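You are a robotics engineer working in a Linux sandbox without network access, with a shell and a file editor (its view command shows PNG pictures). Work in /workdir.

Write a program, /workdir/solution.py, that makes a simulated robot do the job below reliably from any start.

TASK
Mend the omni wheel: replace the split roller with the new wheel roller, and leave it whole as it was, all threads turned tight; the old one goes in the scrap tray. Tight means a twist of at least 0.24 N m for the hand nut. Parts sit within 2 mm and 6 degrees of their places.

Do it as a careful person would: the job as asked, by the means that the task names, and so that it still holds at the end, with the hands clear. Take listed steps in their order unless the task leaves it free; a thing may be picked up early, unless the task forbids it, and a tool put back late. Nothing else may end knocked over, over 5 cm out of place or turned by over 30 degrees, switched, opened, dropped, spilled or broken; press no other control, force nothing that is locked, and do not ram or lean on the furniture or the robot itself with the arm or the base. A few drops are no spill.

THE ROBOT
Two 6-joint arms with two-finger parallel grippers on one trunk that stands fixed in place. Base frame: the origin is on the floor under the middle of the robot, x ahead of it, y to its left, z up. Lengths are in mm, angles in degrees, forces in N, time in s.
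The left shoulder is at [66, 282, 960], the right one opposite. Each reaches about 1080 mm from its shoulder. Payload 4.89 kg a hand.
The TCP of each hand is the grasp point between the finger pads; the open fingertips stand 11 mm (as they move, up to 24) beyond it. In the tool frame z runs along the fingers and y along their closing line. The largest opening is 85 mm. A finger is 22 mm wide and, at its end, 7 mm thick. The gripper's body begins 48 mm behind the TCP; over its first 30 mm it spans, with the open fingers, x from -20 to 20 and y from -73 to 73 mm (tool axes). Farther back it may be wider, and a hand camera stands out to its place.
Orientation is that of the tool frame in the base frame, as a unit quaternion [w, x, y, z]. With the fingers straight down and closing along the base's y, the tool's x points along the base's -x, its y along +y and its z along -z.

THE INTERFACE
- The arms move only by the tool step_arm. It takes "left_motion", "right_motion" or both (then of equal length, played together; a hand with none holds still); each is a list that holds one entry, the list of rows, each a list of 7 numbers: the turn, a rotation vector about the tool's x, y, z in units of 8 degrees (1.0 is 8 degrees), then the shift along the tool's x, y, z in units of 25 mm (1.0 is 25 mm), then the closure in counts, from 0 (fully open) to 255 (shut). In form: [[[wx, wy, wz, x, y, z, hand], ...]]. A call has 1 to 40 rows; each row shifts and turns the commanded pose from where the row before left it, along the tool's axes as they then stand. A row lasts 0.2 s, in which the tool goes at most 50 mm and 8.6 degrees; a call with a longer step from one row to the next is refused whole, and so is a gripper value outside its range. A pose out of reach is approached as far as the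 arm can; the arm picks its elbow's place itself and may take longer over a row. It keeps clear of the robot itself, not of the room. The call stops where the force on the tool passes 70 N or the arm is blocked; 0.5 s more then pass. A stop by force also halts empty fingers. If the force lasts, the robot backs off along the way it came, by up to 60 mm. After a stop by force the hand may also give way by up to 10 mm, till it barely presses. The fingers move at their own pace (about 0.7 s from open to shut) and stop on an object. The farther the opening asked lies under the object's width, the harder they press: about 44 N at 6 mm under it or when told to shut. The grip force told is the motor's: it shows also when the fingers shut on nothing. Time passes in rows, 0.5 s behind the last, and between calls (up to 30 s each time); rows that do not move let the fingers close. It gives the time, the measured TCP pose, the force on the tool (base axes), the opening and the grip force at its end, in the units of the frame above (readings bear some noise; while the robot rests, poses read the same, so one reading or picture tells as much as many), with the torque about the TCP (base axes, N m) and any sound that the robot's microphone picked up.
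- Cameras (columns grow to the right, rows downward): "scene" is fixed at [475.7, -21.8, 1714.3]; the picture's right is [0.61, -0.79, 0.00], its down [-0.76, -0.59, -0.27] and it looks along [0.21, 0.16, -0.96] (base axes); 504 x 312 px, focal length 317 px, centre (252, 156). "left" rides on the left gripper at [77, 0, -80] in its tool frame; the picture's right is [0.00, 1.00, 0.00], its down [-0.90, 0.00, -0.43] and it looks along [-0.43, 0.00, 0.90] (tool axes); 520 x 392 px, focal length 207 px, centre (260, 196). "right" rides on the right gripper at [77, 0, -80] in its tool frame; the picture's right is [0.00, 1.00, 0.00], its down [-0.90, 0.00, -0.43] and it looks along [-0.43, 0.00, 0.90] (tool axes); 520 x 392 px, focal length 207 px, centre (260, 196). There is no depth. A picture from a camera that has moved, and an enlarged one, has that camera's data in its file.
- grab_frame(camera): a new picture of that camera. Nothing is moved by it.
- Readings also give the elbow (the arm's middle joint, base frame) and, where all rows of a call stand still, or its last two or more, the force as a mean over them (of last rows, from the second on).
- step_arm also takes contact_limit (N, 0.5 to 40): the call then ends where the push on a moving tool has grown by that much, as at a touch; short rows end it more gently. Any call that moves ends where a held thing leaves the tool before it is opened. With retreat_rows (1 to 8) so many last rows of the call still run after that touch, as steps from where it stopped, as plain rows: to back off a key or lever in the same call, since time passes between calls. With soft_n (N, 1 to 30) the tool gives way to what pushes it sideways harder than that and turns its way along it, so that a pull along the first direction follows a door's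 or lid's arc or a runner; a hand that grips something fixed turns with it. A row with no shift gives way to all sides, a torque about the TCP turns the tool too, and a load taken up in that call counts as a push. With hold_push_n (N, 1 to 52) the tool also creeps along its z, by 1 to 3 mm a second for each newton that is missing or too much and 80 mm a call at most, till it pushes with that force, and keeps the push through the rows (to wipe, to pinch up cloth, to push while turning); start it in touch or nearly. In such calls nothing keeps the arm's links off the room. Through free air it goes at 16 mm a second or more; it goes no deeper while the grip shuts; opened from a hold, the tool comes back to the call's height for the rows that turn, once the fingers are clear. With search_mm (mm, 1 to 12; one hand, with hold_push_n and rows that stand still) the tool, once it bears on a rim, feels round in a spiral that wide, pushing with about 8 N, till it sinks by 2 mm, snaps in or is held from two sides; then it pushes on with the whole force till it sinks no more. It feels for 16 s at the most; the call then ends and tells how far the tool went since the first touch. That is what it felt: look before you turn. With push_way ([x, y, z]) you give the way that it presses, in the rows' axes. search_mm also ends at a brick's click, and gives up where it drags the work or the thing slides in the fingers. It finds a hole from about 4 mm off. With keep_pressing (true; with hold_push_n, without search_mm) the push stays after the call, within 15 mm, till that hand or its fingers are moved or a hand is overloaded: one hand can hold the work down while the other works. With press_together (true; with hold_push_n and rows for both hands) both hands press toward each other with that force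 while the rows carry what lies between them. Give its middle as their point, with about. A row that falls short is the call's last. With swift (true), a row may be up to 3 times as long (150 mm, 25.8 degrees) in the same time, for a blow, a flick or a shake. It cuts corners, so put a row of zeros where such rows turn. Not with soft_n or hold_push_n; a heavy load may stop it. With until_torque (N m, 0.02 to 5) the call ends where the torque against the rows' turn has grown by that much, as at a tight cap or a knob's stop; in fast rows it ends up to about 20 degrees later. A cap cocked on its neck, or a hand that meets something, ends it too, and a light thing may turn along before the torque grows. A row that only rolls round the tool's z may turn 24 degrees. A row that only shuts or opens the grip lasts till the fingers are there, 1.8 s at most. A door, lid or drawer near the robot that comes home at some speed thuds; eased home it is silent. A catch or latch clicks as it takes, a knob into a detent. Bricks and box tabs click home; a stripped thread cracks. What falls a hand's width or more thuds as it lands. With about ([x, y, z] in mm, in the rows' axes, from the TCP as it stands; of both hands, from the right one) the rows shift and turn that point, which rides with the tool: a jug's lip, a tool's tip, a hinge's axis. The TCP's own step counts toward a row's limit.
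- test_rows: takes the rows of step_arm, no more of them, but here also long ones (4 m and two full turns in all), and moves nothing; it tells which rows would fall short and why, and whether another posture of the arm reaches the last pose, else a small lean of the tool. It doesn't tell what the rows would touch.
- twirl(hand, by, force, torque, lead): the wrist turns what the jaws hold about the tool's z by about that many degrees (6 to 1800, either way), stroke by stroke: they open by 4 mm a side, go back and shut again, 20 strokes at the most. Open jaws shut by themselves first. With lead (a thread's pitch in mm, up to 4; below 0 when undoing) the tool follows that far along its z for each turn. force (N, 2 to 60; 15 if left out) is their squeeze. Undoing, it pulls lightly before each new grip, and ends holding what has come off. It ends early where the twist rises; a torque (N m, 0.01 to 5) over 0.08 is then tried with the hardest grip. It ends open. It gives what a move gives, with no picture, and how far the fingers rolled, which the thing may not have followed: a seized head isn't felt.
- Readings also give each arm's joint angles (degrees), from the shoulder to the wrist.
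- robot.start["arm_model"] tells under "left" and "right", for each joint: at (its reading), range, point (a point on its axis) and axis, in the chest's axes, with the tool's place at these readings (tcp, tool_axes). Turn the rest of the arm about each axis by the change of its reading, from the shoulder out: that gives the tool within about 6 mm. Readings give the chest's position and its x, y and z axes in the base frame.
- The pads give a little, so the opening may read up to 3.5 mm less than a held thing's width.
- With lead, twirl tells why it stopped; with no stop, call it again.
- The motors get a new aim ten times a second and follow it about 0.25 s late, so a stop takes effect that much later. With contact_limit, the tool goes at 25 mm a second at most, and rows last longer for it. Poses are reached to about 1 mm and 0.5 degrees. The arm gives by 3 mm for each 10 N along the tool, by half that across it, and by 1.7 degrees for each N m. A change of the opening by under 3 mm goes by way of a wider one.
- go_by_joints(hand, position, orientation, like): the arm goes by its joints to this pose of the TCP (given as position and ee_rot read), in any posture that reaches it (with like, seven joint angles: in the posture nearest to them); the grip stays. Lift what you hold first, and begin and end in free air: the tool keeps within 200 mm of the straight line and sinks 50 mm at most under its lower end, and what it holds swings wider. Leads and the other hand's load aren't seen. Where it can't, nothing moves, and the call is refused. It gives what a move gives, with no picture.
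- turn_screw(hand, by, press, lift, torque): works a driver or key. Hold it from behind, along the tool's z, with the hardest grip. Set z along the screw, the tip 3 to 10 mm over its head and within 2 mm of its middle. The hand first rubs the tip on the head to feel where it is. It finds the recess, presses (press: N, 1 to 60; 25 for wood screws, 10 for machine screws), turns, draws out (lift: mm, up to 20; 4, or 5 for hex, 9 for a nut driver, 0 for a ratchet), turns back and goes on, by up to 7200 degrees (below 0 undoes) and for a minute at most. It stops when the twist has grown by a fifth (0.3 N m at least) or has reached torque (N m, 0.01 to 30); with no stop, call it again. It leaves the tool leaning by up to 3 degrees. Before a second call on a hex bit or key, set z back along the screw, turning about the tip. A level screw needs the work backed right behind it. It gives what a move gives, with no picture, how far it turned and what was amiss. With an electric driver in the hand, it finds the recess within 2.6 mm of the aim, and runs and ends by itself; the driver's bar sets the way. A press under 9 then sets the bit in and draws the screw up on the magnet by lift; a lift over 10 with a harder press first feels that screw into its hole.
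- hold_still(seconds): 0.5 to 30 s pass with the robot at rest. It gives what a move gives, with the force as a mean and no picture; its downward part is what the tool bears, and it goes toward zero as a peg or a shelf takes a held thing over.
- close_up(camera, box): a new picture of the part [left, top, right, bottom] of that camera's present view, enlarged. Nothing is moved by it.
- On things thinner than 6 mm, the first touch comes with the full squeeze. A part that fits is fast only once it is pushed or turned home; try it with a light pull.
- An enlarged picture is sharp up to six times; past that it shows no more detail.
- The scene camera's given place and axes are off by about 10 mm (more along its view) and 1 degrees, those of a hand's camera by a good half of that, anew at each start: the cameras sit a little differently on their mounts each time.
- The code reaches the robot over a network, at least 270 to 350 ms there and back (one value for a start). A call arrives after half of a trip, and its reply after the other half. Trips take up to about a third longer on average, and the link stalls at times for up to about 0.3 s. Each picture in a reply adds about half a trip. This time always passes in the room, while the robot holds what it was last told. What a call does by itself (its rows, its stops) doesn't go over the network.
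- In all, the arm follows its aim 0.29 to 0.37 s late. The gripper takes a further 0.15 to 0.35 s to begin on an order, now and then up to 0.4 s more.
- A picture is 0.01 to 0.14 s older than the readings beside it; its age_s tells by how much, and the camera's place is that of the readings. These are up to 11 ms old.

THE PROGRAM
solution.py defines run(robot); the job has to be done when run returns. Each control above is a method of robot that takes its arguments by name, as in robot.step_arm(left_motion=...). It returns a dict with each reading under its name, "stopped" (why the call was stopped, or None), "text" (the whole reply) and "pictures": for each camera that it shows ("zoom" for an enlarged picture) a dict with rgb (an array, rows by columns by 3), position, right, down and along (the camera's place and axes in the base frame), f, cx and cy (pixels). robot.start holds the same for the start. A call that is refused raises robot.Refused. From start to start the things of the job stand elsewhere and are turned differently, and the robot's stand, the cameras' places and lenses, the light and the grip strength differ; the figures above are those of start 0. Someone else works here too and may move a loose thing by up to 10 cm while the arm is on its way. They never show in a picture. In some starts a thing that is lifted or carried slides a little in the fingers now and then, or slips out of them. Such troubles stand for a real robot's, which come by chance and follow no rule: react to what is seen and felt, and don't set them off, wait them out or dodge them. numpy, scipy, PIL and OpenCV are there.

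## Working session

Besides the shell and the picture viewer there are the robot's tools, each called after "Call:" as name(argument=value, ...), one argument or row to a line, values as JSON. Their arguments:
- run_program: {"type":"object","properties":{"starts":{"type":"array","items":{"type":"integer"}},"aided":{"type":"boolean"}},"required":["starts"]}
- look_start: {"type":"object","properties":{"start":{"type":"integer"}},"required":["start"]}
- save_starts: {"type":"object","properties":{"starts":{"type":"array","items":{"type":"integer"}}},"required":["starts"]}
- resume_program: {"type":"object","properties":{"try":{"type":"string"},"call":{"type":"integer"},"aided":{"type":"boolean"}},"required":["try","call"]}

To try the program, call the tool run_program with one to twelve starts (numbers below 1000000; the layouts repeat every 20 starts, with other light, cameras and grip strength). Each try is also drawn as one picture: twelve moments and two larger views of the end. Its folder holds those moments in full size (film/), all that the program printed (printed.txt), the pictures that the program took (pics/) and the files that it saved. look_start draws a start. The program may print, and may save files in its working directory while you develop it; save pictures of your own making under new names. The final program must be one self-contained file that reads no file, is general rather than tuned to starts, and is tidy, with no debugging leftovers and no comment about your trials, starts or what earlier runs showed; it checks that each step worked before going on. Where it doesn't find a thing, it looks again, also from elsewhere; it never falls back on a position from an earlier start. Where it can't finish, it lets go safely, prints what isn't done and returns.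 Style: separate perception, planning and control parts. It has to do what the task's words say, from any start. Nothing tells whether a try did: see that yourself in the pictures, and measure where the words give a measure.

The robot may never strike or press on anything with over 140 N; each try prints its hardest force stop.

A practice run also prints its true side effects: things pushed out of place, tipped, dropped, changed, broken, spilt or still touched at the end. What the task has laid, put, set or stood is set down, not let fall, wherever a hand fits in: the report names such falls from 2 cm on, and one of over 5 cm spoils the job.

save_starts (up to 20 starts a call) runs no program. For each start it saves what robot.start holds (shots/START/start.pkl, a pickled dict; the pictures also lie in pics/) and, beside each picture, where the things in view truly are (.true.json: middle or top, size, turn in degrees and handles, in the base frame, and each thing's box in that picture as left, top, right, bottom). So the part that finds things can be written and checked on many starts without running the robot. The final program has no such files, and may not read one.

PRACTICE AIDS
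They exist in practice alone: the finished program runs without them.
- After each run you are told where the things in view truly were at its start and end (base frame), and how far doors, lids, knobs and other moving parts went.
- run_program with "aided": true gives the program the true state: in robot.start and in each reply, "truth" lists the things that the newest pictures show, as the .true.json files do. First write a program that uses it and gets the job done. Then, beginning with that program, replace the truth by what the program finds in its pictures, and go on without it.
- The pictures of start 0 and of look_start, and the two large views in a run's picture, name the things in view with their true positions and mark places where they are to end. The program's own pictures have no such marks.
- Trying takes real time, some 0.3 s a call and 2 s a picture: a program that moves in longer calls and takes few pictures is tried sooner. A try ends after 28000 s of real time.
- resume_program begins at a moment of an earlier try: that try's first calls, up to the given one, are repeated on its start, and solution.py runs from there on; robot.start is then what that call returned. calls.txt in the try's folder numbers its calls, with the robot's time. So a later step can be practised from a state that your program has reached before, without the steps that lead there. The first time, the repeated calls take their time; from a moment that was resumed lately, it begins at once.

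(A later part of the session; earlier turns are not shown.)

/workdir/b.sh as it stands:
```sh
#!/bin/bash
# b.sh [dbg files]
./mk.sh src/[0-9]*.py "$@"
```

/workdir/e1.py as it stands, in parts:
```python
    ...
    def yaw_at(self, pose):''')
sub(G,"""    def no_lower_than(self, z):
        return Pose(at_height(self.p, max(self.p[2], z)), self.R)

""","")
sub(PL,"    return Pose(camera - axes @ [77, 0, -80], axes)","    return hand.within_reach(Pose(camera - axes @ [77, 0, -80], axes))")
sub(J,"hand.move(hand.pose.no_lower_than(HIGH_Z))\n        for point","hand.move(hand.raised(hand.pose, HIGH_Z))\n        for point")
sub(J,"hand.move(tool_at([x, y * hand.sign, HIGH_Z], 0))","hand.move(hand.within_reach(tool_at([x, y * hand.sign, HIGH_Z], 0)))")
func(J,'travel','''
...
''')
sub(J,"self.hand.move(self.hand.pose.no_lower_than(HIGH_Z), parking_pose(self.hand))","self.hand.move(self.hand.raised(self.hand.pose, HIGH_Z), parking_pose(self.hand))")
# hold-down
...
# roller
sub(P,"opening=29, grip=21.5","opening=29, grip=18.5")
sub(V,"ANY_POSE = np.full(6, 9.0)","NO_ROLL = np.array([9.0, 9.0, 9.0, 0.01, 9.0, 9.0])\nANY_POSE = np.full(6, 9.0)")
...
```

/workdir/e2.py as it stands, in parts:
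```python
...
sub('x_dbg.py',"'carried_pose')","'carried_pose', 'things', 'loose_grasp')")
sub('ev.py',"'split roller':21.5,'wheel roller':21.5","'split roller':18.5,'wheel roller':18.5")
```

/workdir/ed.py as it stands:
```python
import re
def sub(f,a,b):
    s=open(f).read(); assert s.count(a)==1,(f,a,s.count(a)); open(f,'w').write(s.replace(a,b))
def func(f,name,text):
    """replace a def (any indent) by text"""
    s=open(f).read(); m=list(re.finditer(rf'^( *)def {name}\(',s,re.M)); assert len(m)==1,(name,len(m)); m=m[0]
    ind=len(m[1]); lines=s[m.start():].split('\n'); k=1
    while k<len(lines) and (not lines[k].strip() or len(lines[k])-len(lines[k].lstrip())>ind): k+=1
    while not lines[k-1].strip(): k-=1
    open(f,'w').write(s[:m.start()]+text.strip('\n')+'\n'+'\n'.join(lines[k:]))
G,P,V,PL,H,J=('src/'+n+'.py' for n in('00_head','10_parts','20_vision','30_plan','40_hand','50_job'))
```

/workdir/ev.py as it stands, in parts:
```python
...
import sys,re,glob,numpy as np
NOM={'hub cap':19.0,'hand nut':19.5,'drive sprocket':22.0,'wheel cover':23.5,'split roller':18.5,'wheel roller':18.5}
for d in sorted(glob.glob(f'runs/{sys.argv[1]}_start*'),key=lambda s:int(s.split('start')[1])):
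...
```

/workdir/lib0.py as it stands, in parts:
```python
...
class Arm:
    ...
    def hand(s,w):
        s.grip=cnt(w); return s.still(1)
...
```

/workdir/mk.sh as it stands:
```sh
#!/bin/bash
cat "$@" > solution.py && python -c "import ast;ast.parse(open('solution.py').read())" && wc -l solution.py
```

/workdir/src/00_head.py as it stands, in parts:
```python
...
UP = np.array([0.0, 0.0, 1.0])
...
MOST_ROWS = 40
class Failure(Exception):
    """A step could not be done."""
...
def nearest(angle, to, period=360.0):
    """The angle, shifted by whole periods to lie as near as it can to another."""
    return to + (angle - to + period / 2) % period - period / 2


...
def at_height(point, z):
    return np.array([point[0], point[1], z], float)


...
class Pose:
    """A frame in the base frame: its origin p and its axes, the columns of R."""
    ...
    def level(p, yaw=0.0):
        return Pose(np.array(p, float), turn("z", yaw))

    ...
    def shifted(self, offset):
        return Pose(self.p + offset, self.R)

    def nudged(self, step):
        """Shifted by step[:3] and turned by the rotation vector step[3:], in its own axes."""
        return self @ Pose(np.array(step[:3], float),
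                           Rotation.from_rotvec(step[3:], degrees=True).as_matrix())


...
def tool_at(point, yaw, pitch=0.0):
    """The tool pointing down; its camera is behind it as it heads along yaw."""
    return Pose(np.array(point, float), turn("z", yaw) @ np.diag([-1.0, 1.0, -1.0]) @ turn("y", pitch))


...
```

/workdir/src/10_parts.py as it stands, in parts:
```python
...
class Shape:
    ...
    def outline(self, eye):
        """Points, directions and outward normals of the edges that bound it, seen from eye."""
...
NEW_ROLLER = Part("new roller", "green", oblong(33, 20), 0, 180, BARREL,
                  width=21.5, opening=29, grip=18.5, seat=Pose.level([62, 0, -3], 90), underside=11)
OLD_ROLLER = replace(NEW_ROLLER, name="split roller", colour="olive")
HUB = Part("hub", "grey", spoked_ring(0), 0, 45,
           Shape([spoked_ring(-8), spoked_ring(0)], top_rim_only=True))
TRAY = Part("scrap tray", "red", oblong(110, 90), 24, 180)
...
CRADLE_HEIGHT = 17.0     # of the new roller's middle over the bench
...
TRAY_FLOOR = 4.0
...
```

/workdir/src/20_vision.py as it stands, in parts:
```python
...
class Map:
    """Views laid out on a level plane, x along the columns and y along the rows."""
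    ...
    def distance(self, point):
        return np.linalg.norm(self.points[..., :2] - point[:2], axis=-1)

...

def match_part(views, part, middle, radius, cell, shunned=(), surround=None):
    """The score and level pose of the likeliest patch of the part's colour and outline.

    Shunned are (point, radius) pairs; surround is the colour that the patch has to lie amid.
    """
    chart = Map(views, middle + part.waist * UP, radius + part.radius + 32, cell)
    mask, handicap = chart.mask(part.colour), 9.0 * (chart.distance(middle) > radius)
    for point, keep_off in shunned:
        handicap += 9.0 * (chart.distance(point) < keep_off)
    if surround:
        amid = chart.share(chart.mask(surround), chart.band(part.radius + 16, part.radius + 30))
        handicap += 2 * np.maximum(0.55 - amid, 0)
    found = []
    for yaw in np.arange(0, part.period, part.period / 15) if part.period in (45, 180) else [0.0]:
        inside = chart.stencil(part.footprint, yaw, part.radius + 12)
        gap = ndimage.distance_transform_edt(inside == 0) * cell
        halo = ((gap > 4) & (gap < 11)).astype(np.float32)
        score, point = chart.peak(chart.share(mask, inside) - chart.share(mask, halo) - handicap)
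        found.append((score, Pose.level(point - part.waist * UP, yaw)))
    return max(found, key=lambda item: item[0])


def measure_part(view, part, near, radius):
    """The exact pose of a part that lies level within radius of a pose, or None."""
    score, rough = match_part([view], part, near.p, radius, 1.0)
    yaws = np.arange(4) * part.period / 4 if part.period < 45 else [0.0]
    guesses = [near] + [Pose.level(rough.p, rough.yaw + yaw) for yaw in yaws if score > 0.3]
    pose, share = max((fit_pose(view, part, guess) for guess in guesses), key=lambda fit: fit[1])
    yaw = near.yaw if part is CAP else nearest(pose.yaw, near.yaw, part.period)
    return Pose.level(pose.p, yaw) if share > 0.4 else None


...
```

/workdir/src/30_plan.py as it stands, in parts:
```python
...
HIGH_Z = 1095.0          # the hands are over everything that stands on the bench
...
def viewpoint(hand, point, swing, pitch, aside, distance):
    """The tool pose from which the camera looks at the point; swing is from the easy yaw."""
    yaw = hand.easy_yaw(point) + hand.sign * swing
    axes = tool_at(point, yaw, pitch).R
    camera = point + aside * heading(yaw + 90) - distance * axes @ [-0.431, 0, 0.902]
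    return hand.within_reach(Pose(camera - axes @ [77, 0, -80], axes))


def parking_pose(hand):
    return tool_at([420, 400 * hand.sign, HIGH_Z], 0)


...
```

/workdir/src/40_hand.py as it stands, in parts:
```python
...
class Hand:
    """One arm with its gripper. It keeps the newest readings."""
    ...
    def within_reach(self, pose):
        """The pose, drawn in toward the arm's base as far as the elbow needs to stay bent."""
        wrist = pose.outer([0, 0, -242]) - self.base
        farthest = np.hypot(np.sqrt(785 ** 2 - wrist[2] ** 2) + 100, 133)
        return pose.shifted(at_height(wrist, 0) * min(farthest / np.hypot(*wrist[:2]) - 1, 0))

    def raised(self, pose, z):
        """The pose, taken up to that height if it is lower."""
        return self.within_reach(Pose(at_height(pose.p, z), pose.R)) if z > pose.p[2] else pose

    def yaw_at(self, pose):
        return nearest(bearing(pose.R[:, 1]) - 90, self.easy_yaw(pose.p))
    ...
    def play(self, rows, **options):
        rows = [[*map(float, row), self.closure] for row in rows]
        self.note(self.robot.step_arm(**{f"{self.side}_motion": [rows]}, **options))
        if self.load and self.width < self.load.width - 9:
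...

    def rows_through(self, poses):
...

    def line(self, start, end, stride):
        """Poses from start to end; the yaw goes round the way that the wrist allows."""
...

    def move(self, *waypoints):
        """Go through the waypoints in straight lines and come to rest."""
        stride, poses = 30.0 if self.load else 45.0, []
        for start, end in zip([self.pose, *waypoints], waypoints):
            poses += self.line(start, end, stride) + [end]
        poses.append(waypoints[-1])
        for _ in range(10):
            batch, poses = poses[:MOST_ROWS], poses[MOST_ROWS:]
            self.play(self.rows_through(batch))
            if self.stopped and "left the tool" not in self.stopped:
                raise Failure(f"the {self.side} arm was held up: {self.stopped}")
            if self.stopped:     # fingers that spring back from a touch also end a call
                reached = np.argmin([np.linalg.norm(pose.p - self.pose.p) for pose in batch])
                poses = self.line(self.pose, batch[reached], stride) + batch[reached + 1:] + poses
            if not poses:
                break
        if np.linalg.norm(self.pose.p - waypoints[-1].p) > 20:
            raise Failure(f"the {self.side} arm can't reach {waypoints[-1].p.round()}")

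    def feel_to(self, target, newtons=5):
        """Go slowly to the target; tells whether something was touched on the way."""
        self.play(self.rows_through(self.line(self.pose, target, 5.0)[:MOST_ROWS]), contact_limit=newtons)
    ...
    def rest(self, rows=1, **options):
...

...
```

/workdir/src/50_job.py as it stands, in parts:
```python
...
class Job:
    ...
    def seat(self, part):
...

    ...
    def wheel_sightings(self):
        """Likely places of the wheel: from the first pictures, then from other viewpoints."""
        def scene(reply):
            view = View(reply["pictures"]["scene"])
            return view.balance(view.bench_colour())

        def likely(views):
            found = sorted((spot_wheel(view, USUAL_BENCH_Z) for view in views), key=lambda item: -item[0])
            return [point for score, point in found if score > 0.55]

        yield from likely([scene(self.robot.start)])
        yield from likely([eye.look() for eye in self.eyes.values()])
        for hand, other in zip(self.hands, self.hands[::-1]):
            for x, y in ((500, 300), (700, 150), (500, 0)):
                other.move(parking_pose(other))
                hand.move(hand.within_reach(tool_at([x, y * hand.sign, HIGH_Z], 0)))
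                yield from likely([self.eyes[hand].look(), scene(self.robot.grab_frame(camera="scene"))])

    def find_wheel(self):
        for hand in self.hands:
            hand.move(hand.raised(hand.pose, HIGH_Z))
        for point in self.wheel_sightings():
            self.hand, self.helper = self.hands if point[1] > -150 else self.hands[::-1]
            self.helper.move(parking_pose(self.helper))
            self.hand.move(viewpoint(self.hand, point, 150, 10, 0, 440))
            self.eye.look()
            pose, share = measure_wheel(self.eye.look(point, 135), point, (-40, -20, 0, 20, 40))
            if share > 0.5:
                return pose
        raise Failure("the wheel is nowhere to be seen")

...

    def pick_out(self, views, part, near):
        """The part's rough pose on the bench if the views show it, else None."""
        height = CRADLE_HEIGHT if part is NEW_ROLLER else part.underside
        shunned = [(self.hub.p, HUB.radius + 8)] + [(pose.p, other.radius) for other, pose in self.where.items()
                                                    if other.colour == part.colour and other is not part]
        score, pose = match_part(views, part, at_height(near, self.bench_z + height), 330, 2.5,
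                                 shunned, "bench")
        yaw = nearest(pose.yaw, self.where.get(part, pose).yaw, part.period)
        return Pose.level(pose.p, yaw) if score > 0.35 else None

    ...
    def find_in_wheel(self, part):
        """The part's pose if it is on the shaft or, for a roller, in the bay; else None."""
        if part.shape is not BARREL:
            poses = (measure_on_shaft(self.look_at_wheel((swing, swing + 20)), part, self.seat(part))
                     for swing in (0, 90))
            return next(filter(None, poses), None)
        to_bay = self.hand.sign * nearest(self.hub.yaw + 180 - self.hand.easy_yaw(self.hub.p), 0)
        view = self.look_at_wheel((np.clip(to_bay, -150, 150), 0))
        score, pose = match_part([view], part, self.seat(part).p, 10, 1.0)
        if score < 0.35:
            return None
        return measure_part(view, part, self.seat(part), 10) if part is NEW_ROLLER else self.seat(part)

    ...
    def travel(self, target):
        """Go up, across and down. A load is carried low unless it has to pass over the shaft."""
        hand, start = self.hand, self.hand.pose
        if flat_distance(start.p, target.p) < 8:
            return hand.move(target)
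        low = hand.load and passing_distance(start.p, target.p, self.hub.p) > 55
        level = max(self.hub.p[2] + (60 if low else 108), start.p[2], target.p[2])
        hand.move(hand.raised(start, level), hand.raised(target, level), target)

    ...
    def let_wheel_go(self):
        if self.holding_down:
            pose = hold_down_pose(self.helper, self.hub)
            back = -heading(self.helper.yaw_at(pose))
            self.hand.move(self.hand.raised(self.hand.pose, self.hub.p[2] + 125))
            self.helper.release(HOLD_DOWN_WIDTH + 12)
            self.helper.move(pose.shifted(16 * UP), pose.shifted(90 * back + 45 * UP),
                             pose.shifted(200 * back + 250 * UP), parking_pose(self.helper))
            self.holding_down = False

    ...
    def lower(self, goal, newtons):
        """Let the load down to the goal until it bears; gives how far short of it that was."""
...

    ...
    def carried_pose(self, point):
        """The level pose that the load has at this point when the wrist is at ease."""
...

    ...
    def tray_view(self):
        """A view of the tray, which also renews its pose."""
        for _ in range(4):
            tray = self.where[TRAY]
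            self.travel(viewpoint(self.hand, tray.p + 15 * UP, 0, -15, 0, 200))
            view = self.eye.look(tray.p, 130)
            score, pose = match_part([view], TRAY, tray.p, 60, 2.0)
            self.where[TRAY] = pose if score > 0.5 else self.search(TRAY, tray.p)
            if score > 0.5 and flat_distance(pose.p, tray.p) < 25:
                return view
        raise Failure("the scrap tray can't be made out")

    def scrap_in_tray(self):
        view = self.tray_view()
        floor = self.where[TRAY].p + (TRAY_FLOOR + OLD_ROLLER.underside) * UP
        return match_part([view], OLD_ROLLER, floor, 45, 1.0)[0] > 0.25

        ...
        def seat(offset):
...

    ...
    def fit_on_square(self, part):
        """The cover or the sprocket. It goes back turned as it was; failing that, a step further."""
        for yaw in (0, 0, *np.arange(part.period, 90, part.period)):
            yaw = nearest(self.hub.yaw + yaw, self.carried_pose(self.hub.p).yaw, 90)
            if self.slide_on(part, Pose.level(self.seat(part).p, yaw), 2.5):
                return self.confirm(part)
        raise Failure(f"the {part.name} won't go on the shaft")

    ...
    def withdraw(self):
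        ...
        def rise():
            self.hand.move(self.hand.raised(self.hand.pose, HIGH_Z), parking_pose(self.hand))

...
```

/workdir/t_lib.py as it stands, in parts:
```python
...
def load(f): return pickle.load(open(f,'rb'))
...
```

```bash
cd /workdir && n=$(grep -m1 '!!' runs/019_start8/log.txt | awk '{print $1}'); python lg.py 019_start8 $((n-6)) $((n+10)) 1 | cut -c1-210 | grep -v "match_part\|let_wheel\|measure_on\|find_in"; sed -n "$((n))p;$((n+1))p" runs/019_start8/calls.txt | cut -c1-300
```

```text
46 110.3 . l1 g255 p=[614.8 84.9 843.7] y-134.8 F=[ 0.6 -0.6 1.3] Tz=-0.01 w=22.1
47 112.7 . l7 g255 {push14} p=[614.6 84.8 877.3] y-134.8 F=[-0.9 -0.2 0.2] Tz=0.02 w=22.1 heard: pop
48 114.3 . l3 g255 p=[614.4 85. 892.4] y-134.8 F=[ 0.2 -0.1 -0.2] Tz=-0.01 w=22.1
49 116.0 . r3 g64 p=[605.9 75.4 799.3] y45.1 F=[0.5 0.5 0.7] Tz=-0.03 w=61.9 STOP stopped in row 3 (right hand): the held thing left the tool; the commanded pose is now the measured one
50 117.4 . r2 g64 p=[605.2 76.3 811.5] y45.0 F=[-0.5 0.5 0.4] Tz=0.04 w=63.8
51 122.6 . r21 g64 p=[ 419.5 -399.8 1093.3] y0.0 F=[0.1 0.3 0.4] Tz=0.0 w=63.8
51 122.6 > set_down [ 559.05 -115.08 740.8 ] hub cap
51 122.6 > bring hub cap <[ 559.05 -115.08 740.8 ] y-81.5 t0.0> 22
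52 127.9 . l20 g255 p=[ 560.3 -114.5 789. ] y-36.8 F=[0.1 0. 0.3] Tz=0.03 w=0.1 STOP stopped in row 20 (left hand): the held thing left the tool; the commanded pose is now the measured one
52 127.9 !! bring Mishap the hub cap is not in the fingers
52 127.9 !! set_down Mishap the hub cap is not in the fingers
52 127.9 > recover hub cap
53 130.0 . l2 g148 p=[ 560.3 -114.5 789. ] y-36.8 F=[-0.6 -0.4 0. ] Tz=-0.02 w=35.8
53 130.0 > locate hub cap
54 132.4 . l7 g148 p=[ 560.6 -115.1 809.8] y-36.4 F=[ 0.4 -0.9 0.1] Tz=-0.01 w=35.8
55 132.4 @ view 17 [ 560.3 -114.5 740.8] 39.00 TRUE hub cap [593.0, -143.0, 747.0] y-53.0 t0
55 132.4 < measure_part view17 hub cap <[ 560.3 -114.5 740.8] y-81.8 t0.0> 22 => None
55 132.4 > search hub cap [ 560.3 -114.5 740.8]
56 137.8 . l19 g148 p=[ 521.1 -163.6 1101.1] y53.5 F=[ 0.3 -0.4 0.7] Tz=-0.02 w=35.8
57 137.8 @ view 18
58 145.2 . l28 g148 p=[ 599.5 -63.8 1101.8] y-126.3 F=[0.4 0.8 0.4] Tz=-0.02 w=35.8
59 145.2 @ view 19
59 145.2 < search => <[ 589.8 -145. 740.8] y0.0 t0.0>
60 150.4 . l18 g148 p=[ 589.2 -144.8 810.8] y-37.1 F=[-1. 0.2 0.1] Tz=-0.04 w=35.8
61 150.4 @ view 20 [ 589.8 -145. 740.8] 39.00 TRUE hub cap [593.0, -143.0, 747.0] y-53.0 t0
61 150.4 < measure_part view20 hub cap <[ 589.8 -145. 740.8] y0.0 t0.0> 22 => <[ 592.65 -142.4 740.8 ] y0.0 t0.0>
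62 153.5 . l7 g148 p=[ 592.9 -143. 808.7] y-36.6 F=[-0.1 -0.5 -0.2] Tz=0.0 w=35.8
52 127.9 s step_arm
53 130.0 s step_arm
```

```bash
cd /workdir && cat > e3.py <<'E'
from ed import *
sub(P,"opening=29, grip=18.5","opening=29, grip=21.5")
sub('ev.py',"'split roller':18.5,'wheel roller':18.5","'split roller':21.5,'wheel roller':21.5")
sub(H,"785 ** 2","795 ** 2")
sub(H,'''    def raised(self, pose, z):
        """The pose, taken up to that height if it is lower."""
        return self.within_reach(Pose(at_height(pose.p, z), pose.R)) if z > pose.p[2] else pose

''','')
sub(G,"""    def nudged(self, step):""","""    def no_lower_than(self, z):
        return Pose(at_height(self.p, max(self.p[2], z)), self.R)

    def nudged(self, step):""")
sub(PL,"    return hand.within_reach(Pose(camera - axes @ [77, 0, -80], axes))","    return Pose(camera - axes @ [77, 0, -80], axes)")
sub(J,"hand.move(hand.raised(hand.pose, HIGH_Z))\n        for point","hand.move(hand.pose.no_lower_than(HIGH_Z))\n        for point")
sub(J,"hand.move(hand.within_reach(tool_at([x, y * hand.sign, HIGH_Z], 0)))","hand.move(tool_at([x, y * hand.sign, HIGH_Z], 0))")
sub(J,"hand.move(hand.raised(start, level), hand.raised(target, level), target)","hand.move(start.no_lower_than(level), target.no_lower_than(level), target)")
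sub(J,"self.hand.move(self.hand.raised(self.hand.pose, HIGH_Z), parking_pose(self.hand))","self.hand.move(self.hand.pose.no_lower_than(HIGH_Z), parking_pose(self.hand))")
sub(J,"self.hand.move(self.hand.raised(self.hand.pose, self.hub.p[2] + 125))","self.hand.move(self.hand.pose.no_lower_than(self.hub.p[2] + 125))")
func(H,'move','''
    def move(self, *waypoints):
        """Go through the waypoints in straight lines, as far as they are in reach, and come to rest."""
        stride, poses = 30.0 if self.load else 45.0, []
        waypoints = [self.within_reach(pose) for pose in waypoints]
        for start, end in zip([self.pose, *waypoints], waypoints):
            poses += [self.within_reach(pose) for pose in self.line(start, end, stride)] + [end]
        poses.append(waypoints[-1])
        for _ in range(10):
            batch, poses = poses[:MOST_ROWS], poses[MOST_ROWS:]
            self.play(self.rows_through(batch))
            if self.stopped and "left the tool" not in self.stopped:
                raise Failure(f"the {self.side} arm was held up: {self.stopped}")
            if self.stopped:     # fingers that spring back from a touch also end a call
                reached = np.argmin([np.linalg.norm(pose.p - self.pose.p) for pose in batch])
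                poses = self.line(self.pose, batch[reached], stride) + batch[reached + 1:] + poses
            if not poses:
                break
        if np.linalg.norm(self.pose.p - waypoints[-1].p) > 20:
            raise Failure(f"the {self.side} arm can't reach {waypoints[-1].p.round()}")
''')
# yaw continuity
sub(V,'''def match_part(views, part, middle, radius, cell, shunned=(), surround=None):
    """The score and level pose of the likeliest patch of the part's colour and outline.
''','''def match_part(views, part, near, radius, cell, shunned=(), surround=None):
    """The score and level pose of the likeliest patch of the part's colour and outline near a pose.
''')
sub(V,"Map(views, middle + part.waist * UP, radius + part.radius + 32, cell)","Map(views, near.p + part.waist * UP, radius + part.radius + 32, cell)")
sub(V,"9.0 * (chart.distance(middle) > radius)","9.0 * (chart.distance(near.p) > radius)")
sub(V,"    for yaw in np.arange(0, part.period, part.period / 15) if part.period in (45, 180) else [0.0]:\n",
"    for yaw in near.yaw + (np.arange(-7, 8) * part.period / 15 if part.period in (45, 180) else np.zeros(1)):\n")
sub(V,"match_part([view], part, near.p, radius, 1.0)","match_part([view], part, near, radius, 1.0)")
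func(J,'pick_out','''
    def pick_out(self, views, part, point):
        """The part's rough pose on the bench round that point if the views show it, else None."""
        height = CRADLE_HEIGHT if part is NEW_ROLLER else part.underside
        near = Pose.level(at_height(point, self.bench_z + height), self.where.get(part, self.hub).yaw)
        shunned = [(self.hub.p, HUB.radius + 8)] + [(pose.p, other.radius) for other, pose in self.where.items()
                                                    if other.colour == part.colour and other is not part]
        score, pose = match_part(views, part, near, 330, 2.5, shunned, "bench")
        return pose if score > 0.35 else None
''')
sub(J,"match_part([view], part, self.seat(part).p, 10, 1.0)","match_part([view], part, self.seat(part), 10, 1.0)")
sub(J,"match_part([view], TRAY, tray.p, 60, 2.0)","match_part([view], TRAY, tray, 60, 2.0)")
sub(J,"floor = self.where[TRAY].p + (TRAY_FLOOR + OLD_ROLLER.underside) * UP","floor = self.where[TRAY].shifted((TRAY_FLOOR + OLD_ROLLER.underside) * UP)")
sub(J,"""        for yaw in (0, 0, *np.arange(part.period, 90, part.period)):
            yaw = nearest(self.hub.yaw + yaw, self.carried_pose(self.hub.p).yaw, 90)""","""        for steps in (0, 1, -1, 2, 0):
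            yaw = nearest(self.hub.yaw + steps * part.period, self.carried_pose(self.hub.p).yaw, 90)""")
E
python e3.py && grep -n "match_part" src/*.py | cut -c1-140 && ./b.sh x_dbg.py && python lint.py && python - <<'E'
exec(open('/workdir/t_lib.py').read())
exec(open('/workdir/src/40_hand.py').read())
class R:
    start=load('/workdir/shots/0/start.pkl')
    def step_arm(s,left_motion=None,**k):
        rows=np.array(left_motion[0]); print(len(rows),'max shift',np.linalg.norm(rows[:,3:6],axis=1).max()*25,'max turn',np.linalg.norm(rows[:,:3],axis=1).max()*8)
        p=h.pose
        for r in rows: p=p.nudged([*r[3:6]*25,*r[:3]*8])
        o=dict(s.start); o['left_position']=p.p; q=Rotation.from_matrix(p.R).as_quat(); o['left_ee_rot']=[q[3],*q[:3]]; return o
h=Hand(R(),'left'); print(h.base)
for pt in ([775,45,740],[935,45,740],[775,-115,740]):
    for sw in(-90,90):
        t=viewpoint(h,np.array(pt,float),sw,10,0,470); h.move(t); print(t.p,h.pose.p)
E
```

```text
src/20_vision.py:205:def match_part(views, part, near, radius, cell, shunned=(), surround=None):
src/20_vision.py:229:    score, rough = match_part([view], part, near, radius, 1.0)
src/50_job.py:142:        score, pose = match_part(views, part, near, 330, 2.5, shunned, "bench")
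src/50_job.py:189:        score, pose = match_part([view], part, self.seat(part), 10, 1.0)
src/50_job.py:403:            score, pose = match_part([view], TRAY, tray, 60, 2.0)
src/50_job.py:412:        return match_part([view], OLD_ROLLER, floor, 45, 1.0)[0] > 0.25
1445 solution.py
undefined set()
unused {'_', '__matmul__', 'TRUE_NAME', '__init__', '__getattr__'}
no such attr set()
longest line 230
[ 60.  420.1 960.2]
16 max shift 22.08144060508692 max turn 7.761536059812709
[ 794.97  105.74 1100.52] [ 794.97  105.74 1100.52]
24 max shift 8.2476121018338 max turn 8.181818181818203
[ 755.03  -15.74 1100.52] [ 753.91  -15.11 1100.52]
24 max shift 10.253169571299951 max turn 8.04419572496002
[ 951.74  106.71 1100.52] [ 822.61  158.6  1100.52]
24 max shift 8.0721084277423 max turn 8.181818181818239
[ 918.26  -16.71 1100.52] [ 786.06   43.55 1100.52]
26 max shift 6.559541384173979 max turn 8.044699502445324
[ 805.26  -58.68 1100.52] [ 740.04  -12.3  1100.52]
24 max shift 8.136155210239727 max turn 8.181818181818208
[ 744.74 -171.32 1100.52] [ 676.72 -117.8  1100.52]
```

```bash
cd /workdir && python - <<'E'
from ed import *
sub(H,"30.0 if self.load else 45.0","30.0 if self.load else 42.0")
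sub(V,"    for yaw in near.yaw + (np.arange(-7, 8) * part.period / 15 if part.period in (45, 180) else np.zeros(1)):\n",
"    steps = np.arange(-7, 8) if part.period in (45, 180) else np.zeros(1)     # the others look round\n    for yaw in near.yaw + steps * part.period / 15:\n")
E
./b.sh x_dbg.py
```

```text
1446 solution.py
```

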